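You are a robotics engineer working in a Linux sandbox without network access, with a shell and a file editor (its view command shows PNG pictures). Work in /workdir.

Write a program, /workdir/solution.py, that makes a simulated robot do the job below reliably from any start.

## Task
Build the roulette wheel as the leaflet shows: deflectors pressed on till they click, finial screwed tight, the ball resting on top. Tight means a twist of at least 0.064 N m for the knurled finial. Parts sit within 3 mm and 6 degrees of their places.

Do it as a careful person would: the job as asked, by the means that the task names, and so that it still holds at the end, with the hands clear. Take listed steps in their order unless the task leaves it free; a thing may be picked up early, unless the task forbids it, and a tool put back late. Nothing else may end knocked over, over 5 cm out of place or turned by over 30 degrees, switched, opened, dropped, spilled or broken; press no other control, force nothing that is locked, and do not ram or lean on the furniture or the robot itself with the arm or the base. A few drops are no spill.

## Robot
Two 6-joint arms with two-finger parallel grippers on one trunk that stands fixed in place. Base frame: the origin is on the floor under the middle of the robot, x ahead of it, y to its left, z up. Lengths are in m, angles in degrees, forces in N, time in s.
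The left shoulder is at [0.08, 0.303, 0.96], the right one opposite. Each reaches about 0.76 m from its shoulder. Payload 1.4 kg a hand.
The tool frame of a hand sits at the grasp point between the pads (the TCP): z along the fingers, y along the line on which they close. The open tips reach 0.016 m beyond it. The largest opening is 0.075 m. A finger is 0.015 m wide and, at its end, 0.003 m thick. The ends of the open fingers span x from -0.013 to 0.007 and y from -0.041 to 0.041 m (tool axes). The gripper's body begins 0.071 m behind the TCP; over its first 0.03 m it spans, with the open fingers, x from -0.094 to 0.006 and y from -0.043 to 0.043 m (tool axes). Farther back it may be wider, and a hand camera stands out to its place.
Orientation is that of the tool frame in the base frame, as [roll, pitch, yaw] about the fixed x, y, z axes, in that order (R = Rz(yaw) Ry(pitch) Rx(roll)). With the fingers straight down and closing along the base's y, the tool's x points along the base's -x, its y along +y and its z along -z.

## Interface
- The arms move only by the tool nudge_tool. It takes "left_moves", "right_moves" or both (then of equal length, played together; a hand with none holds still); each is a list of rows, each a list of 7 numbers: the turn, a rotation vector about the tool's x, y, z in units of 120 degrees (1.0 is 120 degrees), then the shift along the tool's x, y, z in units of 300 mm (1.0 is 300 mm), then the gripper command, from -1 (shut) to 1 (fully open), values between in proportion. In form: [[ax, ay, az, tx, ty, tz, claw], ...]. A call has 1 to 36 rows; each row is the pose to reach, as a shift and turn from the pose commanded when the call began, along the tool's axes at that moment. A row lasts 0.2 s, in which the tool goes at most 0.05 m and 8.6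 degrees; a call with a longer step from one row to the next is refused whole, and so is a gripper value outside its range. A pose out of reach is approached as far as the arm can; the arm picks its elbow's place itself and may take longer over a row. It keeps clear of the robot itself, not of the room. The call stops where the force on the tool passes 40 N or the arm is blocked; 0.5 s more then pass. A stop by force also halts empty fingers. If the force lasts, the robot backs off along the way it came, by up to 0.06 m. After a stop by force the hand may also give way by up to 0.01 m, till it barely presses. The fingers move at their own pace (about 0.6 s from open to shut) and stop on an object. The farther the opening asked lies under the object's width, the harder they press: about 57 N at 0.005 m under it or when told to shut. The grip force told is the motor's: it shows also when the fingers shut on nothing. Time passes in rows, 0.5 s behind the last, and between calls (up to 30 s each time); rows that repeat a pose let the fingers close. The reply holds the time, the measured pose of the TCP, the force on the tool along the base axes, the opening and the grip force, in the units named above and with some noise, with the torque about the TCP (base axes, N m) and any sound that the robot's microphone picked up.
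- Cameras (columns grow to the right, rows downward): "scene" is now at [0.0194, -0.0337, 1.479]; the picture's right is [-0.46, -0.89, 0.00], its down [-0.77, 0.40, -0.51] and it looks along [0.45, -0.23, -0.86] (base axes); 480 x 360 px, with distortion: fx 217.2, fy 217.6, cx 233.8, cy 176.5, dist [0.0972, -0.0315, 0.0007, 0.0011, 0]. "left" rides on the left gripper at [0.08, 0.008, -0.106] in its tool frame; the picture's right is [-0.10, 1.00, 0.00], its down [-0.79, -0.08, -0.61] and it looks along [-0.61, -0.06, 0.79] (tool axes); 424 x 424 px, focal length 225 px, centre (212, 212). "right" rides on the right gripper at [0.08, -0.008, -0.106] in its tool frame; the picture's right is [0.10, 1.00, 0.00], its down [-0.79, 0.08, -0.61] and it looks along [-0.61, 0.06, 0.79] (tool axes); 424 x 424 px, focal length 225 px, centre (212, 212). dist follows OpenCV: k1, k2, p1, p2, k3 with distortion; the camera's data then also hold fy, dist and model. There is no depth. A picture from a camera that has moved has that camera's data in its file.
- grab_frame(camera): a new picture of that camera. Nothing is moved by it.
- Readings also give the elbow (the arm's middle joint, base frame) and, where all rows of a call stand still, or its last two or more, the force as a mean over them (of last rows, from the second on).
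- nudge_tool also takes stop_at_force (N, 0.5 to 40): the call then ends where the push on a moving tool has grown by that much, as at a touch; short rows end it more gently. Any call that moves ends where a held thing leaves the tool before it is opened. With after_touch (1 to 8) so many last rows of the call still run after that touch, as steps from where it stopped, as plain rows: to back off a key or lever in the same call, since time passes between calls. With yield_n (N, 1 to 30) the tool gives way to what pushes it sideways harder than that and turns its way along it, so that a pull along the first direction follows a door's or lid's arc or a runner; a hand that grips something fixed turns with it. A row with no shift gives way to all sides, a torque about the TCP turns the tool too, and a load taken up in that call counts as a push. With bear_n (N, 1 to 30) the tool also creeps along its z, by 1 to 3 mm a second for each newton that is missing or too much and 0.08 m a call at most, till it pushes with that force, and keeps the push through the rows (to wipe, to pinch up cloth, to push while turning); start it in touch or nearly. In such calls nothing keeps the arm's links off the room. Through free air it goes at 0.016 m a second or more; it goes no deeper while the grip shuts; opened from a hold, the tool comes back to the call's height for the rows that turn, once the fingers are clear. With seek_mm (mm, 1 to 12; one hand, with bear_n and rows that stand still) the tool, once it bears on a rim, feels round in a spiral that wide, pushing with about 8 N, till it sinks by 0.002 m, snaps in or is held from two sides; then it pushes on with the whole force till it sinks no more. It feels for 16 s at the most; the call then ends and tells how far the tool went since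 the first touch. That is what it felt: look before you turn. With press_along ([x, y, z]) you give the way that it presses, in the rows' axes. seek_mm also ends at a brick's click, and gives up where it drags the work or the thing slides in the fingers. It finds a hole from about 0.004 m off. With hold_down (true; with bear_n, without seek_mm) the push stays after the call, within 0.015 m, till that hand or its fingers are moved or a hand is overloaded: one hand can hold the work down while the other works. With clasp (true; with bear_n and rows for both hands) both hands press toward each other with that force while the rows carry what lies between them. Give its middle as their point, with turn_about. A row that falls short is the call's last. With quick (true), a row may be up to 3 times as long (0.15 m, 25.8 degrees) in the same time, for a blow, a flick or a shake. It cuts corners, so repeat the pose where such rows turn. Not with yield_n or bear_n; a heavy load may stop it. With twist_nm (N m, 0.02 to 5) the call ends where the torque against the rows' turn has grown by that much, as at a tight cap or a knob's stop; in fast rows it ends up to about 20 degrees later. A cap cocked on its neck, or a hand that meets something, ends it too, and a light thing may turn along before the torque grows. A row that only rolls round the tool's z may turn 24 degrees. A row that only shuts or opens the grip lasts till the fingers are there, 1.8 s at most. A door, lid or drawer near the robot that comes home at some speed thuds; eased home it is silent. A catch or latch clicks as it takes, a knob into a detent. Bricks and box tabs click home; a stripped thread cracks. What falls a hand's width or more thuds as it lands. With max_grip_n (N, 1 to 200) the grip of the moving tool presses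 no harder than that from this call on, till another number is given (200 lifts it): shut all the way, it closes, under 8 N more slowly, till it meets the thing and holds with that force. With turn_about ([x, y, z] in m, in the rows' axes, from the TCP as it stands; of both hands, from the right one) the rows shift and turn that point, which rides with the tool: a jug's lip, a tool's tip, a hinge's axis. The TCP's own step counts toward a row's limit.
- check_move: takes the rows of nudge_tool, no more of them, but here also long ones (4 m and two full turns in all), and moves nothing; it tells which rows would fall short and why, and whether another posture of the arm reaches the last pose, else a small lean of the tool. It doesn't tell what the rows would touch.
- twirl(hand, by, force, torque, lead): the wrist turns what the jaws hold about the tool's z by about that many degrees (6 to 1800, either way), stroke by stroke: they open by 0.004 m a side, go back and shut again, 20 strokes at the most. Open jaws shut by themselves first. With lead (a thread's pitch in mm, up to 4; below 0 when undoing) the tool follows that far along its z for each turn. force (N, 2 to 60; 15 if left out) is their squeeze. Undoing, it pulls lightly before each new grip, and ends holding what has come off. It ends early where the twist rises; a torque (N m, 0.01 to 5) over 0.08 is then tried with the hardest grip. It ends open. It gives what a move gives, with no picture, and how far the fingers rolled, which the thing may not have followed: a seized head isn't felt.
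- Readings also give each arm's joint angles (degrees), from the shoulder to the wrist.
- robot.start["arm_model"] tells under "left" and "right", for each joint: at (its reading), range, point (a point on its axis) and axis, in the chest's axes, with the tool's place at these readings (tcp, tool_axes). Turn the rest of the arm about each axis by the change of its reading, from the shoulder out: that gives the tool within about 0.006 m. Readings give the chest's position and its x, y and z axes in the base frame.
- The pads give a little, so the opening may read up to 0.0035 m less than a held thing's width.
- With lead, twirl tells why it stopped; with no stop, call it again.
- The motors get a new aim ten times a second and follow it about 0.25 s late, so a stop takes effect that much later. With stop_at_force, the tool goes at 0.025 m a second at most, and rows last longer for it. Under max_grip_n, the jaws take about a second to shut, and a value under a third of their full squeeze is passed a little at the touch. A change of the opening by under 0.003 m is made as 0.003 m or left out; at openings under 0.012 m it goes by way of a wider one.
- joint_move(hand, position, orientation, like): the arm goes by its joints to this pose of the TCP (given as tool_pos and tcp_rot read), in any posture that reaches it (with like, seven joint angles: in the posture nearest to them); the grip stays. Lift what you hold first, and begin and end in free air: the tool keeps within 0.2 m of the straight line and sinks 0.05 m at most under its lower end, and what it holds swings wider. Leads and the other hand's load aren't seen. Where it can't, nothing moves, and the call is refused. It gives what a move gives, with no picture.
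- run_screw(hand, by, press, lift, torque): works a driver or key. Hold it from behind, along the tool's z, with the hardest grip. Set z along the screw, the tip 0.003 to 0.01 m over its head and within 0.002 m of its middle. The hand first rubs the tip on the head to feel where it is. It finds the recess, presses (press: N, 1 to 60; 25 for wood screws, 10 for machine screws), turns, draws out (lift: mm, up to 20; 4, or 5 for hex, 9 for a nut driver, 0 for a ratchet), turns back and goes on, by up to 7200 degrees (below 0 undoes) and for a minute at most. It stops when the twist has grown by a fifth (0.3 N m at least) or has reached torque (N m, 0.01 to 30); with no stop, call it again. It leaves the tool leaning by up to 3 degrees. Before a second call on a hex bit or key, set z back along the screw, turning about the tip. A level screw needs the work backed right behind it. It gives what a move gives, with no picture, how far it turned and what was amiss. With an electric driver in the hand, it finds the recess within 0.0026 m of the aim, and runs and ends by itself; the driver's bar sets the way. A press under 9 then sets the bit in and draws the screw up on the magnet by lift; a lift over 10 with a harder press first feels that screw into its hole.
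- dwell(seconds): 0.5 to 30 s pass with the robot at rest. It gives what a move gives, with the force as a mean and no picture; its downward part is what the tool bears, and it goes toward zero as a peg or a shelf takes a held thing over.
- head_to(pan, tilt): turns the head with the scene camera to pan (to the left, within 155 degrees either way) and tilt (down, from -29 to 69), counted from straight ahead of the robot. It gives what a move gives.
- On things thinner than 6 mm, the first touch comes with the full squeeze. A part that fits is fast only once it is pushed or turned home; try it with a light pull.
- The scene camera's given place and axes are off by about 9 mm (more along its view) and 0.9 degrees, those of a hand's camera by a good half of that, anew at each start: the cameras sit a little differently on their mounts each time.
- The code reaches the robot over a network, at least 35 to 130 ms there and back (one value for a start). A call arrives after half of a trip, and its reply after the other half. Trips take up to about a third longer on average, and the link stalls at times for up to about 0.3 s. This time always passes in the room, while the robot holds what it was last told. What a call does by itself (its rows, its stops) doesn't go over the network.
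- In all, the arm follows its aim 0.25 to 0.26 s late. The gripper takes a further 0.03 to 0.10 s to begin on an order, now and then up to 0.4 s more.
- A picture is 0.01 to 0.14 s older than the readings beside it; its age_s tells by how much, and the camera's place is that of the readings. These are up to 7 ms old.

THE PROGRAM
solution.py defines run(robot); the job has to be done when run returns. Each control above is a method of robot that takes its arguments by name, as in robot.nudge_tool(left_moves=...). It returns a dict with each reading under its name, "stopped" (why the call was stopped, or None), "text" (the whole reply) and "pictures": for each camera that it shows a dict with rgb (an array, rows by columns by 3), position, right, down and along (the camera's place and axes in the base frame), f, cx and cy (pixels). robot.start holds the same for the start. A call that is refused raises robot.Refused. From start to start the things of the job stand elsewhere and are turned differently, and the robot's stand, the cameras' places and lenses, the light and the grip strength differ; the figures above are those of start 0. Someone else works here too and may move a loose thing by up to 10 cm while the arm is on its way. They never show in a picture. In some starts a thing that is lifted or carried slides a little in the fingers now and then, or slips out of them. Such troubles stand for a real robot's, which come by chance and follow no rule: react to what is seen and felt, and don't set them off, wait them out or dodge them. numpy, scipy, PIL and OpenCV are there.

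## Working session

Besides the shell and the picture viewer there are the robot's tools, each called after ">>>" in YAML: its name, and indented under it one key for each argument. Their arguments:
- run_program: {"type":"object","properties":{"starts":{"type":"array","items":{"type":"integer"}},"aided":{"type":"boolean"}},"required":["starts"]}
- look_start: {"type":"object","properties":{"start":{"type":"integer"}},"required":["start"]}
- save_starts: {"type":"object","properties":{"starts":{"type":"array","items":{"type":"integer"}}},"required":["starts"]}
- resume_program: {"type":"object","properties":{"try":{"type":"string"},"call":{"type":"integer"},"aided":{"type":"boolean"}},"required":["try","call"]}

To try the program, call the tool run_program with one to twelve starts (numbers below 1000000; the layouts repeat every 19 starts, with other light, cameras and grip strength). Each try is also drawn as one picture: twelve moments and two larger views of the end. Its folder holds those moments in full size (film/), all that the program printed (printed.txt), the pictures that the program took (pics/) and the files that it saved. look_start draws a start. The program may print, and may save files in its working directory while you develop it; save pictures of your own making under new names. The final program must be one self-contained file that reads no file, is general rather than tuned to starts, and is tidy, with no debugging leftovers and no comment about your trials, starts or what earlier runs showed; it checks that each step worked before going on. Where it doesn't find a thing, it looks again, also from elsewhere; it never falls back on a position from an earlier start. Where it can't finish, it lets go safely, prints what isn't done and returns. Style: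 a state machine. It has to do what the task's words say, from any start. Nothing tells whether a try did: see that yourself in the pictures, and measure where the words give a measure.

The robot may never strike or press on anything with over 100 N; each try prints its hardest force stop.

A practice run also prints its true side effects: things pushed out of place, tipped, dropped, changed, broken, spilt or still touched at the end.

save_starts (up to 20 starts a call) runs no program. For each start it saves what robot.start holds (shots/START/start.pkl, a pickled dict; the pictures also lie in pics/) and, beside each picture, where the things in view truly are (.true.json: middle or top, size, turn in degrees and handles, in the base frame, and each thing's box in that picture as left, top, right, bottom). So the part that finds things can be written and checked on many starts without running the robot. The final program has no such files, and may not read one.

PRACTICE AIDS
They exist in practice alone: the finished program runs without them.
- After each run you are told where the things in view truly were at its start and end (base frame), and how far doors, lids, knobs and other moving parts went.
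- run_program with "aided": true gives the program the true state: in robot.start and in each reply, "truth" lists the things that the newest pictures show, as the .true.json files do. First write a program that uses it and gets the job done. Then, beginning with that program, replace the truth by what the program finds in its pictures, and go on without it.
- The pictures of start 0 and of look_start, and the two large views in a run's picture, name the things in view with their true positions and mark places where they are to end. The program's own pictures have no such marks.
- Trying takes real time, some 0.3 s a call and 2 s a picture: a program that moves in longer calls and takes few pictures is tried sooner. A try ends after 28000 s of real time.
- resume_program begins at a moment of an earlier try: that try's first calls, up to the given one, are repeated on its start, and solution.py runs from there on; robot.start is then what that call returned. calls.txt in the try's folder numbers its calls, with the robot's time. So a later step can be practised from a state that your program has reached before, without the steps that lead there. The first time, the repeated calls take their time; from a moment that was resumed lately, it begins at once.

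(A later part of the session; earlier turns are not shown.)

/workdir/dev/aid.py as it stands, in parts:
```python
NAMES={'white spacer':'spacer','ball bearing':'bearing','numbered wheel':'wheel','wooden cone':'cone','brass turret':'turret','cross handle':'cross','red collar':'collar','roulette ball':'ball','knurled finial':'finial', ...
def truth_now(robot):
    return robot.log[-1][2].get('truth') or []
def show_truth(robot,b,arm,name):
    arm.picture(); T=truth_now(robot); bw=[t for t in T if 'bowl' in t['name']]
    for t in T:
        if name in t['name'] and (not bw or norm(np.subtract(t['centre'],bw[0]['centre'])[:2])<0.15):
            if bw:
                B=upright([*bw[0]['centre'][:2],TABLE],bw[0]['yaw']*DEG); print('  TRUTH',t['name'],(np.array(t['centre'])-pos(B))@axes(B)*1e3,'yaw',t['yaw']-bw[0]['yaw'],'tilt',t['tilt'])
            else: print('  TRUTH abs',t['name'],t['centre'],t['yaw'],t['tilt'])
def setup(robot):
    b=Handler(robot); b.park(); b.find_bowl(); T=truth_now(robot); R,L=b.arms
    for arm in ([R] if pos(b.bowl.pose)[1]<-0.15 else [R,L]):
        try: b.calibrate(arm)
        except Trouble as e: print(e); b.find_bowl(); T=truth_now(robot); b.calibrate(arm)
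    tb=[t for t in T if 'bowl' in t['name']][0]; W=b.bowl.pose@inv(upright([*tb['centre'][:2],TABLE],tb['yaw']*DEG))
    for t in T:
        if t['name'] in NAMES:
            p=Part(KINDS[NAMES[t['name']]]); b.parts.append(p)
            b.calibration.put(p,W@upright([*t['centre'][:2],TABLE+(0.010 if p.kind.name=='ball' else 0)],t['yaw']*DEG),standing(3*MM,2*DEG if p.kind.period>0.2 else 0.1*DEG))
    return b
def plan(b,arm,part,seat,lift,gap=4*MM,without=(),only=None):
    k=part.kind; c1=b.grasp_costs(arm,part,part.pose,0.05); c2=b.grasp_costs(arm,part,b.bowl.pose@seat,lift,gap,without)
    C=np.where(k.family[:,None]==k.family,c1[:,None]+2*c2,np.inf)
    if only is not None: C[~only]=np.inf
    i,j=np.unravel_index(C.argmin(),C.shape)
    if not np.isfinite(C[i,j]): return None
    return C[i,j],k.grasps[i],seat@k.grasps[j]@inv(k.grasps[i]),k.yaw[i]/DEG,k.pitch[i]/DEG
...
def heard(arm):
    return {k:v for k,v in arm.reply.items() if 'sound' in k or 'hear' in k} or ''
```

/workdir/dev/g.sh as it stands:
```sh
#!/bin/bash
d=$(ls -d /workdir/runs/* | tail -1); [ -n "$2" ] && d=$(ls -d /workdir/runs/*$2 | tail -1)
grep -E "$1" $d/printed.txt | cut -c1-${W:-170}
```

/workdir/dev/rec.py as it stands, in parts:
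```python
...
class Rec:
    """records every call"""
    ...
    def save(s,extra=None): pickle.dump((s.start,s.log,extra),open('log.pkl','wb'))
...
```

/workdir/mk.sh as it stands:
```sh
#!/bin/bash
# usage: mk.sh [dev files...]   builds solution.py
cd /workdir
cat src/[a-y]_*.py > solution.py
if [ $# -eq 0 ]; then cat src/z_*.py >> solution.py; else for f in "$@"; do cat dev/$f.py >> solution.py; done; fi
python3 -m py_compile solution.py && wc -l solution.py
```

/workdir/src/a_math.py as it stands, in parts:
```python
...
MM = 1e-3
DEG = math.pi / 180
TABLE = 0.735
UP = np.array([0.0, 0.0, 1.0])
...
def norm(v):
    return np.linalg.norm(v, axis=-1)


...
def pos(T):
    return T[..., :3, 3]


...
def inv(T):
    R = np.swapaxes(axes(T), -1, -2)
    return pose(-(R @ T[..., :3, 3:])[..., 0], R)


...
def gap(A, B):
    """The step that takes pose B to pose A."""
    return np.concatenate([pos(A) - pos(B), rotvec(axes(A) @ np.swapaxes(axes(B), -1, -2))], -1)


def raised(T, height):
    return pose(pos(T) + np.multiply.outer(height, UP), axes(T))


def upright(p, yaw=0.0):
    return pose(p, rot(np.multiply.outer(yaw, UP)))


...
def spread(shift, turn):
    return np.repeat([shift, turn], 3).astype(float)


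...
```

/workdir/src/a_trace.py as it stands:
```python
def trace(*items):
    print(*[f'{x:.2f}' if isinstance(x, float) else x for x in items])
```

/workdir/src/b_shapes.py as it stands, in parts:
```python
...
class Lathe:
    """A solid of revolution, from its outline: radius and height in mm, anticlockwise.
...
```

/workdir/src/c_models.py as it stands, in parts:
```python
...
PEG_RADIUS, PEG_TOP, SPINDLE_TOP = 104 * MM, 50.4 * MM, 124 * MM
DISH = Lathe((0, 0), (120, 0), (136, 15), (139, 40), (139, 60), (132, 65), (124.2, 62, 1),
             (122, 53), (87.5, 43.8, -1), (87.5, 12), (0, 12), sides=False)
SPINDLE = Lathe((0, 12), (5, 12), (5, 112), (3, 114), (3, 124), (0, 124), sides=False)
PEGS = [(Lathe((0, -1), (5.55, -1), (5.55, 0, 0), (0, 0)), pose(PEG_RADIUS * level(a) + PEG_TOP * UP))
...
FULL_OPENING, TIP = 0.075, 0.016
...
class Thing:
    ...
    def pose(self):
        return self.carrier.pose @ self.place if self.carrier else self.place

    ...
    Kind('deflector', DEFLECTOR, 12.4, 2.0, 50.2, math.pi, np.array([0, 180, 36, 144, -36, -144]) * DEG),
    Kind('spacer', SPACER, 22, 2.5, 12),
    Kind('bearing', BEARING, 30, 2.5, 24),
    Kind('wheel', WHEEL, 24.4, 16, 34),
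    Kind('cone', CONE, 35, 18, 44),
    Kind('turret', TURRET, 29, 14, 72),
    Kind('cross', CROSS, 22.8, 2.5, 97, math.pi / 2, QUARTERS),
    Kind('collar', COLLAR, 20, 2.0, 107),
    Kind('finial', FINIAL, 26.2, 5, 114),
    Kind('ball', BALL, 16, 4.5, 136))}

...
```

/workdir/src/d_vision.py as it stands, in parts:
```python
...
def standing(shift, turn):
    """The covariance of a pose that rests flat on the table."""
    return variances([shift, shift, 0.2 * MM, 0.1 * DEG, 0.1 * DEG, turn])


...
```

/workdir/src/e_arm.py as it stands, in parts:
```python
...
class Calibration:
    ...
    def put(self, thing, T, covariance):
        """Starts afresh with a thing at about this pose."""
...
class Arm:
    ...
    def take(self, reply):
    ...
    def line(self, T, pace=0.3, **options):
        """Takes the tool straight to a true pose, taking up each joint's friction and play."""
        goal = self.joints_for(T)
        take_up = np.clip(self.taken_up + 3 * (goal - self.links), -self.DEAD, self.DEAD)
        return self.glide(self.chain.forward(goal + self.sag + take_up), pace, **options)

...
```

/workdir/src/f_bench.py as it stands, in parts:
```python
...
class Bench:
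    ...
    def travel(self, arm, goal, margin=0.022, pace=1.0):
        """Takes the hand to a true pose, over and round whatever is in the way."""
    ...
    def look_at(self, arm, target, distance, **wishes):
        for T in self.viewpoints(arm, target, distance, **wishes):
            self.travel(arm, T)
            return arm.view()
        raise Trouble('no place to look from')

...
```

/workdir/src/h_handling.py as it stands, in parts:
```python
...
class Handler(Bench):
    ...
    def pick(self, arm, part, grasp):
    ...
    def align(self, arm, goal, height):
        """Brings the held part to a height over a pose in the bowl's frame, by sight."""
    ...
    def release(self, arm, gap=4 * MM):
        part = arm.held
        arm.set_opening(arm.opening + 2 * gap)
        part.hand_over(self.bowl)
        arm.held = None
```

>>> run_program:
  starts: [4]
  aided: true

```text
start 4: the program ran to its end; ended at 413 s after 354 calls; force stops 0; side effects: none; picture: runs/017_start4/film.png
truly, at the start (base frame, m): roulette bowl middle [0.363, -0.339, 0.797], turned -93.0 degrees; white spacer middle [0.286, -0.638, 0.741], turned -160.0 degrees; ball bearing middle [0.267, -0.579, 0.74], turned -45.0 degrees; numbered wheel middle [0.463, -0.694, 0.752], turned -60.0 degrees; wooden cone middle [0.464, -0.06, 0.749], turned -73.0 degrees; brass turret middle [0.315, -0.086, 0.747], turned -178.0 degrees; cross handle middle [0.594, -0.045, 0.74], turned 119.0 degrees; red collar middle [0.44, 0.036, 0.738], turned -97.0 degrees; roulette ball middle [0.295, -0.522, 0.753], turned -90.0 degrees; knurled finial middle [0.497, -0.157, 0.747], turned -26.0 degrees; diamond deflector middle [0.39, 0.034, 0.74], turned -121.0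 degrees; diamond deflector middle [0.365, -0.117, 0.74], turned -111.0 degrees; diamond deflector middle [0.353, 0.169, 0.74], turned 51.0 degrees; diamond deflector middle [0.406, 0.092, 0.74], turned 135.0 degrees; ball stand middle [0.295, -0.522, 0.741], turned -90.0 degrees; brown chip carrier middle [0.506, 0.72, 0.87], turned -60.0 degrees
truly, at the end (base frame, m): roulette bowl middle [0.363, -0.339, 0.797], turned -93.0 degrees; numbered wheel middle [0.363, -0.339, 0.789], turned -26.0 degrees; wooden cone middle [0.363, -0.339, 0.796], turned -24.0 degrees; brass turret middle [0.363, -0.339, 0.823], turned 137.0 degrees; cross handle middle [0.363, -0.339, 0.841], turned 88.0 degrees; red collar middle [0.363, -0.339, 0.85], turned -52.0 degrees; roulette ball middle [0.295, -0.522, 0.753], turned -90.0 degrees; knurled finial middle [0.497, -0.157, 0.747], turned -26.0 degrees; diamond deflector middle [0.467, -0.343, 0.79], turned 90.0 degrees; diamond deflector middle [0.359, -0.443, 0.79], turned 89.0 degrees; diamond deflector middle [0.259, -0.334, 0.79], turned -93.0 degrees; diamond deflector middle [0.368, -0.235, 0.79], turned -94.0 degrees; ball stand middle [0.295, -0.522, 0.741], turned -90.0 degrees; roulette leaflet middle [0.698, -0.339, 0.868], turned -84.0 degrees
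1 -0.22  0.4   0.08]
see collar 1.23 86 4.70 [ 0.   -0.14 -1.57 -1.17 -0.31  0.03]
settled [ 0.27 -0.5  -0.04  0.06 -0.11 -0.04]
see collar 1.22 89 2.97 [ 0.95 -0.33 -0.31 -0.88 -0.29 -0.03]
gripped 18.70 54.10 [ 0.21  1.35  0.8  -0.12 -0.01  0.18]
held 1.03 49 [-0.44  0.16 -0.02 -0.01 -0.38 -0.  ]
held 0.61 56 [ 2.58 -0.19  0.64  0.02 -0.38  0.  ]
see bowl 1.04 157 2.13 [-0.03  0.64  0.34  0.09 -0.16 -0.11]
aligned 29.00 [ 0.91 -1.1   1.24 -0.04 -0.16  0.07]
held 0.70 49 [-0.43  0.17 -0.01  0.02  3.36 -0.01]
see bowl 1.09 155 1.98 [-0.52 -0.22 -0.08  0.08 -0.04 -0.17]
aligned 20.00 [ 0.08 -0.11  0.56  0.14 -0.05  0.15]
DOWN 11.00 [ 1.19  0.13 11.   -0.04 -0.03 -0.27] [ 0.7 -0.6  0. ] 
DOWN 1.00 [ 0.6  -0.01  2.29 -0.02  0.27  0.07] [2.4 0.1 3.4] 
DOWN 0.00 [ 0.51  0.05  2.45 -0.04 -0.13  0.11] [ 1.  -0.2  1.5] 
OPEN 
  TRUTH red collar [  0.   0. 115.] yaw 41.0 tilt 1
cpu 31.410632688
```

```bash
cd /workdir; dev/g.sh "^(PLAN|TOUCH|PRESS.*snap|DOWN|OPEN|gripped|Trace|.*Trouble|.*Error|  TRUTH)"
```

```text
PLAN 0.21 -144.00 0.00
gripped 13.80 53.80 [-0.09 -1.39 -1.23  0.06 -0.09 -0.01]
TOUCH [-0.75 -0.3   2.91  0.03  0.    0.09] [0.2 0.5 3.3]
PRESS 10 [-0.6   0.27  1.12  0.03  0.    0.17] [-0.8  0.1  8.1] {'heard': 'snap'}
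PLAN 0.38 -144.00 0.00
gripped 13.80 54.10 [-0.67  0.41 -0.63  0.11 -0.07  0.2 ]
TOUCH [-0.09  0.15  6.05  0.01 -0.1   0.08] [-0.5  1.   2.2]
PRESS 10 [-1.06  0.18  0.98  0.02 -0.1   0.08] [-0.6 -0.4  5.7] {'heard': 'snap'}
PLAN 0.74 180.00 0.00
gripped 11.60 53.80 [ 0.31 -0.16 -1.64  0.38 -0.06 -0.35]
TOUCH [ 0.13 -0.02  1.52  0.11  0.17 -0.05] [ 1.  -0.5  1.3]
PRESS 20 [-0.03 -0.29 -0.69 -0.12  0.04 -0.26] [-1.2 -0.2 15.4] {'heard': 'snap'}
PLAN 1.39 0.00 20.00
gripped 11.60 54.00 [ 0.42  0.02  1.16 -0.02 -0.14  0.74]
TOUCH [ 0.83  0.39  5.38 -0.19 -0.08  0.19] [-1.   1.1  7.4]
TOUCH [-0.37 -0.23  1.47  0.04  0.08 -0.01] [-0.2  0.5  3.3]
PRESS 10 [-0.02 -0.24 -0.16 -0.01  0.16 -0.09] [-1.8  1.  16.4] {'heard': 'snap'}
  TRUTH diamond deflector [ -1.45 104.07  55.  ] yaw 183.0 tilt 0
  TRUTH diamond deflector [104.07   1.45  55.  ] yaw 182.0 tilt 0
  TRUTH diamond deflector [   0.45 -104.12   55.  ] yaw 0.0 tilt 0
  TRUTH diamond deflector [-104.12   -0.45   55.  ] yaw -1.0 tilt 0
PLAN spacer 0.01 100.00 0.00
gripped 20.40 54.20 [ 0.86  0.1  -0.02  0.04  0.03 -0.05]
DOWN 106.00 [ -0.24   1.02 106.07   0.02  -0.04   0.06] [-0.5  0.2  0.2] 
DOWN 96.00 [ 0.36  0.01 96.79  0.02 -0.03  0.05] [0.2 0.7 1.9] 
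DOWN 86.00 [ 0.4  -0.08 86.38  0.04  0.16  0.04] [-1.   0.7 -0.5] 
DOWN 66.50 [ 0.36 -0.13 66.63  0.06  0.26  0.03] [0.2 0.7 0.7] 
DOWN 47.00 [ 0.31 -0.09 46.77  0.09  0.46  0.01] [-0.4  0.1  0.9] 
DOWN 27.50 [ 0.21 -0.05 29.45  0.08  0.36  0.02] [-0.1 -0.3  2.7] 
OPEN 
  TRUTH white spacer [-1.   -0.05 14.  ] yaw -21.0 tilt 0
PLAN bearing 0.01 350.00 0.00
gripped 28.30 54.20 [ 1.55  0.2   0.61 -0.12  0.07 -0.11]
DOWN 94.00 [ 0.3   0.2  93.97 -0.19 -0.02 -0.01] [1.1 0.3 0.9] 
DOWN 84.00 [-0.79  0.34 86.34 -0.14  0.37  0.02] [0.8 0.1 1.9] 
DOWN 74.00 [-0.56  0.28 83.77 -0.18  0.08  0.07] [ 0.5 -0.6  7.5] 
DOWN 54.50 [-0.58 -0.41 62.55 -0.13  0.38  0.09] [-0.7  2.1  7.5] 
DOWN 35.00 [-1.15  0.01 49.65  0.1   0.55  0.2 ] [-0.1  1.3 10.1] 
DOWN 15.50 [-1.26  0.25 29.29  0.1   0.55  0.01] [-1.5  0.7  9.7] 
OPEN 
  TRUTH ball bearing [ 0.  0. 59.] yaw 91.0 tilt 0
PLAN wheel 1.32 10.00 25.00
gripped 23.00 54.30 [-1.75 -0.52 -0.47 -0.13 -0.15  0.17]
DOWN 84.00 [-0.4   0.75 83.16  0.13  0.09  0.07] [-2.5  0.1 -1.8] 
DOWN 74.00 [ 1.73 -0.89 74.32  0.18 -0.2  -0.21] [ 0.9  1.9 -1.5] 
DOWN 64.00 [ 1.01 -0.14 63.93  0.06 -0.26 -0.07] [-3.1 -0.3 -1.8] 
DOWN 42.67 [ 1.24 -0.15 42.42  0.07  0.06 -0.03] [ 0.1 -1.4 -1.6] 
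DOWN 21.33 [ 1.3  -0.25 28.75  0.03  0.08  0.01] [-4.2  1.   9.6] 
DOWN 0.00 [ 1.15 -0.51 10.63 -0.18  0.04  0.  ] [-5.6  1.  13.8] 
OPEN 
  TRUTH numbered wheel [-0.05  1.   62.  ] yaw 68.0 tilt 0
PLAN cone 0.25 10.00 0.00
gripped 34.20 53.70 [ 1.47  0.09 -1.19 -0.02  0.07 -0.03]
DOWN 74.00 [-0.88 -0.05 72.03  0.1  -0.1  -0.09] [ 0.3 -0.5  0. ] 
DOWN 64.00 [-0.53  0.04 63.86 -0.05 -0.16  0.16] [-0.8  0.5 -0.8] 
DOWN 54.00 [-0.03  0.02 53.6  -0.07 -0.35  0.16] [ 0.  -1.1  0.7] 
DOWN 36.00 [ 0.28  0.08 36.52 -0.07 -0.34  0.16] [-0.2  0.5  0.2] 
DOWN 18.00 [-0.59  0.46 17.65 -0.05 -0.23 -0.04] [0.4 0.  0. ] 
DOWN 0.00 [ 0.15  0.31 11.55 -0.04 -0.13  0.07] [0.6 0.9 7.9] 
OPEN 
  TRUTH wooden cone [ 0.  0. 69.] yaw 70.0 tilt 1
PLAN turret 0.07 210.00 0.00
gripped 26.00 54.30 [-0.59  0.14  1.06  0.02 -0.05  0.01]
DOWN 46.00 [ 1.25  0.53 46.56 -0.03 -0.12  0.06] [-1.2  1.1 -0.6] 
DOWN 36.00 [ 0.25  0.66 36.98 -0.01  0.05  0.13] [ 0.1  0.1 -0.1] 
DOWN 26.00 [-0.26  0.7  27.04 -0.02  0.03  0.15] [0.4 0.9 0.9] 
DOWN 17.33 [-0.08  0.59 17.89 -0.02  0.01  0.13] [-0.2  0.4 -0.5] 
DOWN 8.67 [ 0.12  0.1   9.82 -0.01  0.1   0.06] [ 2.  -0.6  1.4] 
DOWN 0.00 [0.12 0.09 9.41 0.   0.19 0.08] [-1.8 -0.3  5.4] 
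OPEN 
  TRUTH brass turret [ 0.  0. 96.] yaw 231.0 tilt 1
PLAN cross 1.61 270.00 30.00
gripped 20.90 53.80 [-0.87  1.11  0.42 -0.    0.    0.23]
DOWN 21.00 [-0.32 -0.37 20.21 -0.15 -0.4  -0.07] [ 0.9 -0.2 -0.2] 
DOWN 11.00 [-1.31 -0.25 11.62 -0.23 -0.34  0.1 ] [-1.5  0.2  3.1] 
DOWN 0.00 [-1.37 -0.08  2.08 -0.13  0.14  0.06] [-0.5  0.3  0.2] 
OPEN 
  TRUTH cross handle [ -0.05   1.   106.  ] yaw 181.0 tilt 1
PLAN collar 0.30 40.00 0.00
gripped 18.70 54.10 [ 0.21  1.35  0.8  -0.12 -0.01  0.18]
DOWN 11.00 [ 1.19  0.13 11.   -0.04 -0.03 -0.27] [ 0.7 -0.6  0. ] 
DOWN 1.00 [ 0.6  -0.01  2.29 -0.02  0.27  0.07] [2.4 0.1 3.4] 
DOWN 0.00 [ 0.51  0.05  2.45 -0.04 -0.13  0.11] [ 1.  -0.2  1.5] 
OPEN 
  TRUTH red collar [  0.   0. 115.] yaw 41.0 tilt 1
```

```bash
cd /workdir; python3 - <<'E'
s=open('src/c_models.py').read()
s=s.replace("22, 2.5, 12)","22, 2.5, 8)").replace("30, 2.5, 24)","30, 2.5, 20)").replace("24.4, 16, 34)","24.4, 16, 30)").replace("35, 18, 44)","35, 18, 40)").replace("29, 14, 72)","28, 14, 68)").replace("2.5, 97,","2.5, 93,").replace("2.0, 107)","2.0, 103)").replace("5, 114)","5, 110)").replace("4.5, 136)","4.5, 132)")
s=s.replace("(87.5, 12), (0, 12), sides","(87.5, 8), (0, 8), sides").replace("Lathe((0, 12), (5, 12), (5, 112)","Lathe((0, 8), (5, 8), (5, 112)")
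open('src/c_models.py','w').write(s)
E
cat >> dev/aid.py <<'E'
def off(b,arm,goal): return gap(arm.held.pose,b.bowl.pose@goal)/spread(MM,DEG)
def hand(b,arm,goal,h): return raised(b.bowl.pose@goal@inv(arm.held.place),h)
def extra(arm): return [l for l in arm.reply['text'].split('\n') if ': [' not in l and '_gripper' not in l and 'clock' not in l]
E
cat > dev/x6.py <<'E'

def run(robot):
    robot=Rec(robot)
    try:
        b=setup(robot); arm=b.arms[0]
        for name in ('spacer','bearing','wheel','cone','turret','cross','collar'):
            part=[p for p in b.parts if p.kind.name==name][0]; k=part.kind; seat=pose(k.seat*UP); top=SPINDLE_TOP-k.seat
            free=0
            c,g,goal,y,pi=plan(b,arm,part,raised(seat,free),top-free+0.02,only=k.pitch<-9*DEG if k.seat<0.025 else None); goal=raised(goal,-free); trace('PLAN',name,c,y,pi)
            b.pick(arm,part,g)
            b.travel(arm,hand(b,arm,goal,top+0.03))
            for h in (12,3): b.align(arm,goal,top+h*MM)
            for h in [top-6*MM,top-16*MM]+list(np.linspace(top-26*MM,free,4) if top>0.03 else [0])+[-0.005]+([-0.015,-0.025,-0.035] if name=='bearing' else []):
                arm.line(hand(b,arm,goal,h),touching=True); trace('DOWN',h/MM,off(b,arm,goal),arm.force,heard(arm))
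            arm.line(hand(b,arm,goal,0),touching=True)
            T=hand(b,arm,goal,top+0.02); b.release(arm); trace('OPEN',heard(arm)); part.place=goal; arm.line(T); show_truth(robot,b,arm,name)
        part=[p for p in b.parts if p.kind.name=='finial'][0]; k=part.kind; seat=pose(k.seat*UP); top=SPINDLE_TOP-k.seat
        c,g,goal,y,pi=plan(b,arm,part,seat,0.04); trace('PLAN',name,c,y,pi)
        b.pick(arm,part,g); b.travel(arm,hand(b,arm,goal,top+0.03))
        for h in (12,3): b.align(arm,goal,top+h*MM)
        for h in (10,6,3,0):
            arm.line(hand(b,arm,goal,h*MM),touching=True); trace('DOWN',h,off(b,arm,goal),arm.force,heard(arm))
        show_truth(robot,b,arm,'finial'); arm.line(hand(b,arm,goal,5*MM),touching=True)
        print('CALLS',len(robot.log))
        for n in range(8):
            arm.take(robot.twirl(hand='right',by=360,force=20,torque=0.1,lead=1.0)); trace('TWIRL',off(b,arm,goal),arm.force,arm.opening,arm.reply['clock'],extra(arm)); show_truth(robot,b,arm,'finial')
    except Exception: traceback.print_exc()
    print('cpu',time.process_time())
    robot.save(); print(' '*1600)
E
./mk.sh rec aid x6
```

```text
1258 solution.py
```

>>> run_program:
  starts: [4]
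  aided: true

```text
start 4: the program ran to its end; ended at 110 s after 87 calls; force stops 1, the hardest at 52 N; side effects: none; picture: runs/018_start4/film.png
truly, at the start (base frame, m): roulette bowl middle [0.363, -0.339, 0.797], turned -93.0 degrees; white spacer middle [0.286, -0.638, 0.741], turned -160.0 degrees; ball bearing middle [0.267, -0.579, 0.74], turned -45.0 degrees; numbered wheel middle [0.463, -0.694, 0.752], turned -60.0 degrees; wooden cone middle [0.464, -0.06, 0.749], turned -73.0 degrees; brass turret middle [0.315, -0.086, 0.747], turned -178.0 degrees; cross handle middle [0.594, -0.045, 0.74], turned 119.0 degrees; red collar middle [0.44, 0.036, 0.738], turned -97.0 degrees; roulette ball middle [0.295, -0.522, 0.753], turned -90.0 degrees; knurled finial middle [0.497, -0.157, 0.747], turned -26.0 degrees; diamond deflector middle [0.39, 0.034, 0.74], turned -121.0 degrees; diamond deflector middle [0.365, -0.117, 0.74], turned -111.0 degrees; diamond deflector middle [0.353, 0.169, 0.74], turned 51.0 degrees; diamond deflector middle [0.406, 0.092, 0.74], turned 135.0 degrees; ball stand middle [0.295, -0.522, 0.741], turned -90.0 degrees; brown chip carrier middle [0.506, 0.72, 0.87], turned -60.0 degrees
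truly, at the end (base frame, m): roulette bowl middle [0.363, -0.339, 0.797], turned -93.0 degrees; ball bearing middle [0.363, -0.338, 0.76], turned -73.0 degrees; numbered wheel middle [0.505, -0.757, 0.752], turned -60.0 degrees; wooden cone middle [0.464, -0.06, 0.749], turned -73.0 degrees; brass turret middle [0.315, -0.086, 0.747], turned -178.0 degrees; cross handle middle [0.594, -0.045, 0.74], turned 119.0 degrees; red collar middle [0.44, 0.036, 0.738], turned -97.0 degrees; knurled finial middle [0.497, -0.157, 0.747], turned -26.0 degrees; diamond deflector middle [0.39, 0.034, 0.74], turned -121.0 degrees; diamond deflector middle [0.365, -0.117, 0.74], turned -111.0 degrees; diamond deflector middle [0.353, 0.169, 0.74], turned 51.0 degrees; diamond deflector middle [0.406, 0.092, 0.74], turned 135.0 degrees; ball stand middle [0.295, -0.522, 0.741], turned -90.0 degrees; roulette leaflet middle [0.698, -0.339, 0.868], turned -84.0 degrees
00 [-0.29 -0.11 52.02  0.04 -0.12 -0.06] [0.7 1.1 0.2] 
DOWN 26.00 [-0.23  0.03 25.25  0.03 -0.18 -0.09] [-0.9  0.5  1.3] 
DOWN 0.00 [-0.05  0.87  8.09  1.07  0.16 -0.01] [ 0.5 -1.8  7. ] 
DOWN -5.00 [-0.07  0.89  7.79  1.07  0.15 -0.01] [ 0.  -3.8 11. ] 
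DOWN -15.00 [ 0.14  0.82  7.59  1.07  0.16 -0.01] [-0.9 -4.  17.2] 
DOWN -25.00 [ 0.01  1.11  7.15  1.46  0.23 -0.2 ] [-0.3 -3.2 25.2] 
DOWN -35.00 [-0.33  1.25  6.22  1.55  0.34 -0.18] [-4.5 -4.1 31.1] 
OPEN 
  TRUTH ball bearing [-1.   -0.05 25.  ] yaw 20.0 tilt 0
PLAN wheel 1.28 10.00 20.00
see wheel 0.15 266 4.30 [ 1.9  -0.09 -1.68 -0.44  0.22  0.33]
Traceback (most recent call last):
  File "solution.py", line 1239, in run
    b.pick(arm,part,g)
    ~~~~~~^^^^^^^^^^^^
  File "solution.py", line 1154, in pick
    raise Trouble(f'the {kind.name} is not where it was')
<run_path>.Trouble: the wheel is not where it was
cpu 8.622899535
```

```bash
cd /workdir; W=400 dev/g.sh "^(PLAN|TWIRL|CALLS|DOWN|Trace|.*Trouble|.*Error|  TRUTH)"
```

```text
PLAN spacer 2.75 40.00 -10.00
DOWN 110.00 [  0.24   0.58 109.84   0.06   0.06   0.2 ] [ 0.6 -0.4  1.3] 
DOWN 100.00 [ 0.21 -0.7  99.65  0.01 -0.16 -0.06] [-0.5  0.3  0.9] 
DOWN 90.00 [ 0.23 -0.5  89.55  0.01  0.3  -0.38] [ 0.5 -1.   0.1] 
DOWN 60.00 [ 0.25 -0.12 59.48  0.02  0.32 -0.17] [ 1.  -0.5  1.2] 
DOWN 30.00 [ 0.4  -0.07 31.14  0.08  0.37  0.4 ] [0.1 0.  2. ] 
DOWN 0.00 [-0.68  0.89 20.27  1.7   0.42 -0.28] [-0.5 -0.1 -0.6] 
DOWN -5.00 [ 0.07  0.04 19.39  1.47  0.3  -0.23] [-4.  -4.5 14.2] 
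  TRUTH white spacer [ 0.  0. 14.] yaw -28.0 tilt 0
PLAN bearing 2.26 350.00 -10.00
DOWN 98.00 [-0.21  0.28 97.32  0.07 -0.    0.2 ] [ 2.8 -1.6 -0.7] 
DOWN 88.00 [-0.37  0.44 88.91  0.   -0.2   0.12] [ 0.9 -0.4  0.6] 
DOWN 78.00 [ 0.    0.47 76.45  0.01 -0.19  0.11] [ 2.2 -0.4 -0.9] 
DOWN 52.00 [-0.29 -0.11 52.02  0.04 -0.12 -0.06] [0.7 1.1 0.2] 
DOWN 26.00 [-0.23  0.03 25.25  0.03 -0.18 -0.09] [-0.9  0.5  1.3] 
DOWN 0.00 [-0.05  0.87  8.09  1.07  0.16 -0.01] [ 0.5 -1.8  7. ] 
DOWN -5.00 [-0.07  0.89  7.79  1.07  0.15 -0.01] [ 0.  -3.8 11. ] 
DOWN -15.00 [ 0.14  0.82  7.59  1.07  0.16 -0.01] [-0.9 -4.  17.2] 
DOWN -25.00 [ 0.01  1.11  7.15  1.46  0.23 -0.2 ] [-0.3 -3.2 25.2] 
DOWN -35.00 [-0.33  1.25  6.22  1.55  0.34 -0.18] [-4.5 -4.1 31.1] 
  TRUTH ball bearing [-1.   -0.05 25.  ] yaw 20.0 tilt 0
PLAN wheel 1.28 10.00 20.00
Traceback (most recent call last):
<run_path>.Trouble: the wheel is not where it was
```

```bash
cd /workdir; cat >> dev/aid.py <<'E'
def fetch(robot,b,arm,part,seat,lift,**kw):
    for n in range(3):
        c,g,goal,y,pi=plan(b,arm,part,seat,lift,**kw); trace('PLAN',part.kind.name,c,y,pi)
        try: b.pick(arm,part,g); return goal
        except Trouble as e:
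            print('MOVED',e); b.look_at(arm,pos(part.pose),0.3)
            t=min([t for t in truth_now(robot) if NAMES.get(t['name'])==part.kind.name],key=lambda t:norm(t['centre']-pos(part.pose)))
            b.calibration.put(part,b.W@upright([*t['centre'][:2],TABLE+(0.010 if part.kind.name=='ball' else 0)],t['yaw']*DEG),standing(3*MM,2*DEG if part.kind.period>0.2 else 0.1*DEG))
E
sed -i 's/; W=b.bowl.pose@inv/; b.W=W=b.bowl.pose@inv/' dev/aid.py
cat > dev/x6.py <<'E'

def run(robot):
    robot=Rec(robot)
    try:
        b=setup(robot); arm=b.arms[0]
        for name in ('spacer','bearing','wheel','cone','turret','cross','collar'):
            part=[p for p in b.parts if p.kind.name==name][0]; k=part.kind; seat=pose(k.seat*UP); top=SPINDLE_TOP-k.seat
            free=max(0,0.056-TIP-k.low-k.seat)
            goal=raised(fetch(robot,b,arm,part,raised(seat,free),top-free+0.02),-free)
            b.travel(arm,hand(b,arm,goal,top+0.03))
            for h in (12,3): b.align(arm,goal,top+h*MM)
            for h in [top-6*MM,top-10*MM,top-13*MM,top-16*MM]+list(np.linspace(top-26*MM,free,3) if top>0.03 else [0])+([-0.004] if not free else []):
                arm.line(hand(b,arm,goal,h),touching=True); trace('DOWN',h/MM,off(b,arm,goal),arm.force,heard(arm))
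            T=hand(b,arm,goal,top+0.02); b.release(arm); trace('OPEN',heard(arm)); part.place=goal; arm.line(T); show_truth(robot,b,arm,name)
        part=[p for p in b.parts if p.kind.name=='finial'][0]; k=part.kind; seat=pose(k.seat*UP); top=SPINDLE_TOP-k.seat
        goal=fetch(robot,b,arm,part,seat,0.04); b.travel(arm,hand(b,arm,goal,top+0.03))
        for h in (12,3): b.align(arm,goal,top+h*MM)
        for h in (10,6,3,0):
            arm.line(hand(b,arm,goal,h*MM),touching=True); trace('DOWN',h,off(b,arm,goal),arm.force,heard(arm))
        show_truth(robot,b,arm,'finial'); arm.line(hand(b,arm,goal,5*MM),touching=True)
        print('CALLS',len(robot.log))
        for n in range(8):
            arm.take(robot.twirl(hand='right',by=360,force=20,torque=0.1,lead=1.0)); trace('TWIRL',off(b,arm,goal),arm.force,arm.opening,arm.reply['clock'],extra(arm)); show_truth(robot,b,arm,'finial')
    except Exception: traceback.print_exc()
    print('cpu',time.process_time())
    robot.save(); print(' '*1600)
E
./mk.sh rec aid x6
```

```text
1263 solution.py
```

>>> run_program:
  starts: [4]
  aided: true

```text
start 4: the program ran to its end; ended at 356 s after 276 calls; force stops 0; side effects: none; picture: runs/019_start4/film.png
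truly, at the start (base frame, m): roulette bowl middle [0.363, -0.339, 0.797], turned -93.0 degrees; white spacer middle [0.286, -0.638, 0.741], turned -160.0 degrees; ball bearing middle [0.267, -0.579, 0.74], turned -45.0 degrees; numbered wheel middle [0.463, -0.694, 0.752], turned -60.0 degrees; wooden cone middle [0.464, -0.06, 0.749], turned -73.0 degrees; brass turret middle [0.315, -0.086, 0.747], turned -178.0 degrees; cross handle middle [0.594, -0.045, 0.74], turned 119.0 degrees; red collar middle [0.44, 0.036, 0.738], turned -97.0 degrees; roulette ball middle [0.295, -0.522, 0.753], turned -90.0 degrees; knurled finial middle [0.497, -0.157, 0.747], turned -26.0 degrees; diamond deflector middle [0.39, 0.034, 0.74], turned -121.0 degrees; diamond deflector middle [0.365, -0.117, 0.74], turned -111.0 degrees; diamond deflector middle [0.353, 0.169, 0.74], turned 51.0 degrees; diamond deflector middle [0.406, 0.092, 0.74], turned 135.0 degrees; ball stand middle [0.295, -0.522, 0.741], turned -90.0 degrees; brown chip carrier middle [0.506, 0.72, 0.87], turned -60.0 degrees
truly, at the end (base frame, m): roulette bowl middle [0.363, -0.339, 0.797], turned -93.0 degrees; numbered wheel middle [0.363, -0.339, 0.782], turned -33.0 degrees; wooden cone middle [0.363, -0.338, 0.789], turned -23.0 degrees; brass turret middle [0.363, -0.339, 0.816], turned 146.0 degrees; cross handle middle [0.363, -0.339, 0.834], turned 74.0 degrees; red collar middle [0.363, -0.338, 0.843], turned 95.0 degrees; knurled finial middle [0.375, -0.264, 0.786], turned -99.0 degrees; diamond deflector middle [0.39, 0.034, 0.74], turned -121.0 degrees; diamond deflector middle [0.365, -0.117, 0.74], turned -111.0 degrees; diamond deflector middle [0.353, 0.169, 0.74], turned 51.0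 degrees; diamond deflector middle [0.406, 0.092, 0.74], turned 135.0 degrees; ball stand middle [0.295, -0.522, 0.741], turned -90.0 degrees; roulette leaflet middle [0.698, -0.339, 0.868], turned -84.0 degrees
[ 1.73  0.92 10.36  2.12 -0.03 80.54] [-1.  -0.4  0. ] 0.00 348.90 ['fingers rolled: 0.0', 'strokes: 0', 'stopped: the jaws are shut, and hold nothing']
  TRUTH knurled finial [-75.53   8.06  51.  ] yaw -6.0 tilt 90
TWIRL [ 1.73  0.92 10.36  2.12 -0.03 80.54] [-0.2  0.5  0.6] 0.00 351.10 ['fingers rolled: 0.0', 'strokes: 0', 'stopped: the jaws are shut, and hold nothing']
  TRUTH knurled finial [-75.53   8.06  51.  ] yaw -6.0 tilt 90
TWIRL [ 1.73  0.92 10.36  2.12 -0.03 80.54] [-1.6  0.3  0.7] 0.00 353.30 ['fingers rolled: 0.0', 'strokes: 0', 'stopped: the jaws are shut, and hold nothing']
  TRUTH knurled finial [-75.53   8.06  51.  ] yaw -6.0 tilt 90
TWIRL [ 1.83  0.92 10.36  2.12 -0.03 80.54] [-0.2  0.7  0.4] 0.00 355.40 ['fingers rolled: 0.0', 'strokes: 0', 'stopped: the jaws are shut, and hold nothing']
  TRUTH knurled finial [-75.53   8.06  51.  ] yaw -6.0 tilt 90
cpu 26.702327206
```

```bash
cd /workdir; W=400 dev/g.sh "^(PLAN|TWIRL|CALLS|MOVED|DOWN|Trace|.*Trouble|.*Error|  TRUTH)" | awk '/^DOWN/{split($0,a,"[][]"); split(a[2],b," "); if (b[3]-$2<1.5 && b[3]-$2>-1.5) next} {print}'
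```

```text
PLAN spacer 0.01 100.00 0.00
DOWN 29.50 [ 0.7  -0.52 33.05 -0.16  0.56 -0.04] [ 0.3 -0.6  4.9] 
  TRUTH white spacer [-1.   -0.05 14.  ] yaw -20.0 tilt 0
PLAN bearing 0.01 350.00 0.00
DOWN 47.75 [-0.32 -0.42 55.86 -0.02  0.7  -0.13] [-0.5 -0.2  6.1] 
DOWN 17.50 [-0.38 -0.31 30.84 -0.    0.82 -0.01] [ 0.9 -0.2 11.5] 
  TRUTH ball bearing [ 0.  0. 56.] yaw 91.0 tilt 0
PLAN wheel 1.28 10.00 20.00
DOWN 88.00 [ 0.15  0.36 86.35  0.03  0.37  0.03] [ 1.9 -0.6 -0.9] 
DOWN 0.00 [ 2.64 -0.84 12.46 -0.02  0.05  0.17] [-4.   0.9 12.7] 
DOWN -4.00 [ 3.95 -0.52 -2.08 -0.11  0.19  0.21] [-2.1 -0.6  6.3] 
  TRUTH numbered wheel [ 0.  0. 47.] yaw 60.0 tilt 0
PLAN cone 0.23 10.00 0.00
DOWN 0.00 [ 6.65 -1.82 20.86 -0.12 -0.9  -0.09] [-0.3  0.5  6.3] 
DOWN -4.00 [ 4.61 -1.59 13.57 -0.1  -0.2  -0.1 ] [-0.3 -0.6 11.1] 
  TRUTH wooden cone [-1.   -0.05 54.  ] yaw 70.0 tilt 0
PLAN turret 0.06 210.00 0.00
DOWN 43.00 [-0.57  0.36 41.37 -0.09  0.26  0.18] [ 0.5 -0.2 -0.4] 
DOWN 30.00 [ 1.13  0.07 28.29  0.04  0.33 -0.03] [-0.2 -1.2  0.1] 
DOWN 15.00 [ 1.98 -0.91 17.44  0.02  0.13 -0.23] [ 0.6 -0.1  3.1] 
DOWN -4.00 [ 2.21 -0.55 -0.96 -0.   -0.06  0.12] [-1.5  0.3  2.5] 
  TRUTH brass turret [ 0.  0. 81.] yaw 238.0 tilt 0
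PLAN cross 1.61 270.00 30.00
DOWN -4.00 [ 3.1  -0.11 -0.03 -0.01 -0.43 -0.03] [-2.8 -0.8  4.9] 
  TRUTH cross handle [-0.05  1.   99.  ] yaw 181.0 tilt 0
PLAN collar 0.30 240.00 0.00
DOWN -4.00 [ 1.3  -0.47 -0.47 -0.01  0.03  0.19] [ 0.5 -0.5  4.9] 
  TRUTH red collar [  0.   0. 108.] yaw 200.0 tilt 0
PLAN finial 0.15 330.00 0.00
DOWN 6 [ 0.15 -0.66 11.15  0.01 -0.13 -0.08] [-0.9 -0.5  3.3] 
DOWN 3 [ 0.14 -0.62 11.06 -0.01 -0.12 -0.06] [-2.   0.8  6.8] 
DOWN 0 [ 0.11 -0.59 11.06 -0.01 -0.13 -0.1 ] [-0.1 -0.2  6.9] 
  TRUTH knurled finial [  0.16  -3.   136.  ] yaw 110.0 tilt 1
CALLS 260
TWIRL [ 1.63  0.91 10.36  2.12 -0.03 80.54] [-0.3 -0.7 -0.3] 0.00 340.20 ['fingers rolled: 100.0', 'strokes: 2', 'stopped: the grip shut on nothing']
  TRUTH knurled finial [-75.53   8.06  51.  ] yaw -6.0 tilt 90
TWIRL [ 1.63  0.91 10.36  2.12 -0.03 80.54] [-1.2  0.2 -1.1] 0.00 342.40 ['fingers rolled: 0.0', 'strokes: 0', 'stopped: the jaws are shut, and hold nothing']
  TRUTH knurled finial [-75.53   8.06  51.  ] yaw -6.0 tilt 90
TWIRL [ 1.73  0.92 10.36  2.12 -0.03 80.54] [-0.5 -0.1 -0.1] 0.00 344.60 ['fingers rolled: 0.0', 'strokes: 0', 'stopped: the jaws are shut, and hold nothing']
  TRUTH knurled finial [-75.53   8.06  51.  ] yaw -6.0 tilt 90
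TWIRL [ 1.73  0.92 10.36  2.12 -0.03 80.54] [-0.2  0.2 -0.5] 0.00 346.80 ['fingers rolled: 0.0', 'strokes: 0', 'stopped: the jaws are shut, and hold nothing']
  TRUTH knurled finial [-75.53   8.06  51.  ] yaw -6.0 tilt 90
TWIRL [ 1.73  0.92 10.36  2.12 -0.03 80.54] [-1.  -0.4  0. ] 0.00 348.90 ['fingers rolled: 0.0', 'strokes: 0', 'stopped: the jaws are shut, and hold nothing']
  TRUTH knurled finial [-75.53   8.06  51.  ] yaw -6.0 tilt 90
TWIRL [ 1.73  0.92 10.36  2.12 -0.03 80.54] [-0.2  0.5  0.6] 0.00 351.10 ['fingers rolled: 0.0', 'strokes: 0', 'stopped: the jaws are shut, and hold nothing']
  TRUTH knurled finial [-75.53   8.06  51.  ] yaw -6.0 tilt 90
TWIRL [ 1.73  0.92 10.36  2.12 -0.03 80.54] [-1.6  0.3  0.7] 0.00 353.30 ['fingers rolled: 0.0', 'strokes: 0', 'stopped: the jaws are shut, and hold nothing']
  TRUTH knurled finial [-75.53   8.06  51.  ] yaw -6.0 tilt 90
TWIRL [ 1.83  0.92 10.36  2.12 -0.03 80.54] [-0.2  0.7  0.4] 0.00 355.40 ['fingers rolled: 0.0', 'strokes: 0', 'stopped: the jaws are shut, and hold nothing']
  TRUTH knurled finial [-75.53   8.06  51.  ] yaw -6.0 tilt 90
```

```bash
cd /workdir; ls; wc -l src/* dev/*; cat mk.sh; ls runs | tail -30
```

```text
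__pycache__
dev
layouts.txt
mk.sh
pics
runs
shots
solution.py
src
start0
      194 src/a_math.py
        4 src/a_trace.py
      154 src/b_shapes.py
      136 src/c_models.py
      250 src/d_vision.py
      211 src/e_arm.py
      174 src/f_bench.py
       56 src/h_handling.py
       46 dev/aid.py
       49 dev/ba.py
   288825 dev/bowl_fit.pkl
       65 dev/bowlba.py
    35783 dev/close.pkl
       10 dev/data.py
       12 dev/e1.py
       20 dev/e2.py
       18 dev/e3.py
       15 dev/e4.py
       32 dev/e5.py
       26 dev/e6.py
       48 dev/edges.py
       10 dev/env.py
       30 dev/errfit.py
        3 dev/g.sh
        9 dev/grip_fit.pkl
   315632 dev/grip_obs.pkl
       33 dev/gripba.py
       51 dev/gripba2.py
       29 dev/kin.py
       35 dev/lib0.py
       35 dev/prof.py
       12 dev/rec.py
       40 dev/replay.py
    90843 dev/sight.pkl
       42 dev/slam.py
       23 dev/t10.py
       15 dev/t11.py
       18 dev/t12.py
        7 dev/t13.py
        9 dev/t2.py
       13 dev/t3.py
       13 dev/t4.py
       17 dev/t5.py
        9 dev/t6.py
       10 dev/t7.py
       15 dev/t8.py
        9 dev/t9.py
       29 dev/t_kin.py
       32 dev/x1.py
       20 dev/x2.py
       13 dev/x3.py
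       42 dev/x4.py
       11 dev/x5.py
       26 dev/x6.py
        9 dev/zoom.py
   733272 total
#!/bin/bash
# usage: mk.sh [dev files...]   builds solution.py
cd /workdir
cat src/[a-y]_*.py > solution.py
if [ $# -eq 0 ]; then cat src/z_*.py >> solution.py; else for f in "$@"; do cat dev/$f.py >> solution.py; done; fi
python3 -m py_compile solution.py && wc -l solution.py
008_start0
008_start2
008_start5
008_start8
009_start4
010_start0
011_start0
011_start12
011_start2
011_start8
012_start4
013_start10
013_start11
013_start13
013_start14
013_start15
013_start16
013_start17
013_start18
013_start4
013_start6
013_start7
013_start9
014_start4
015_start4
015_start9
016_start4
017_start4
018_start4
019_start4
```

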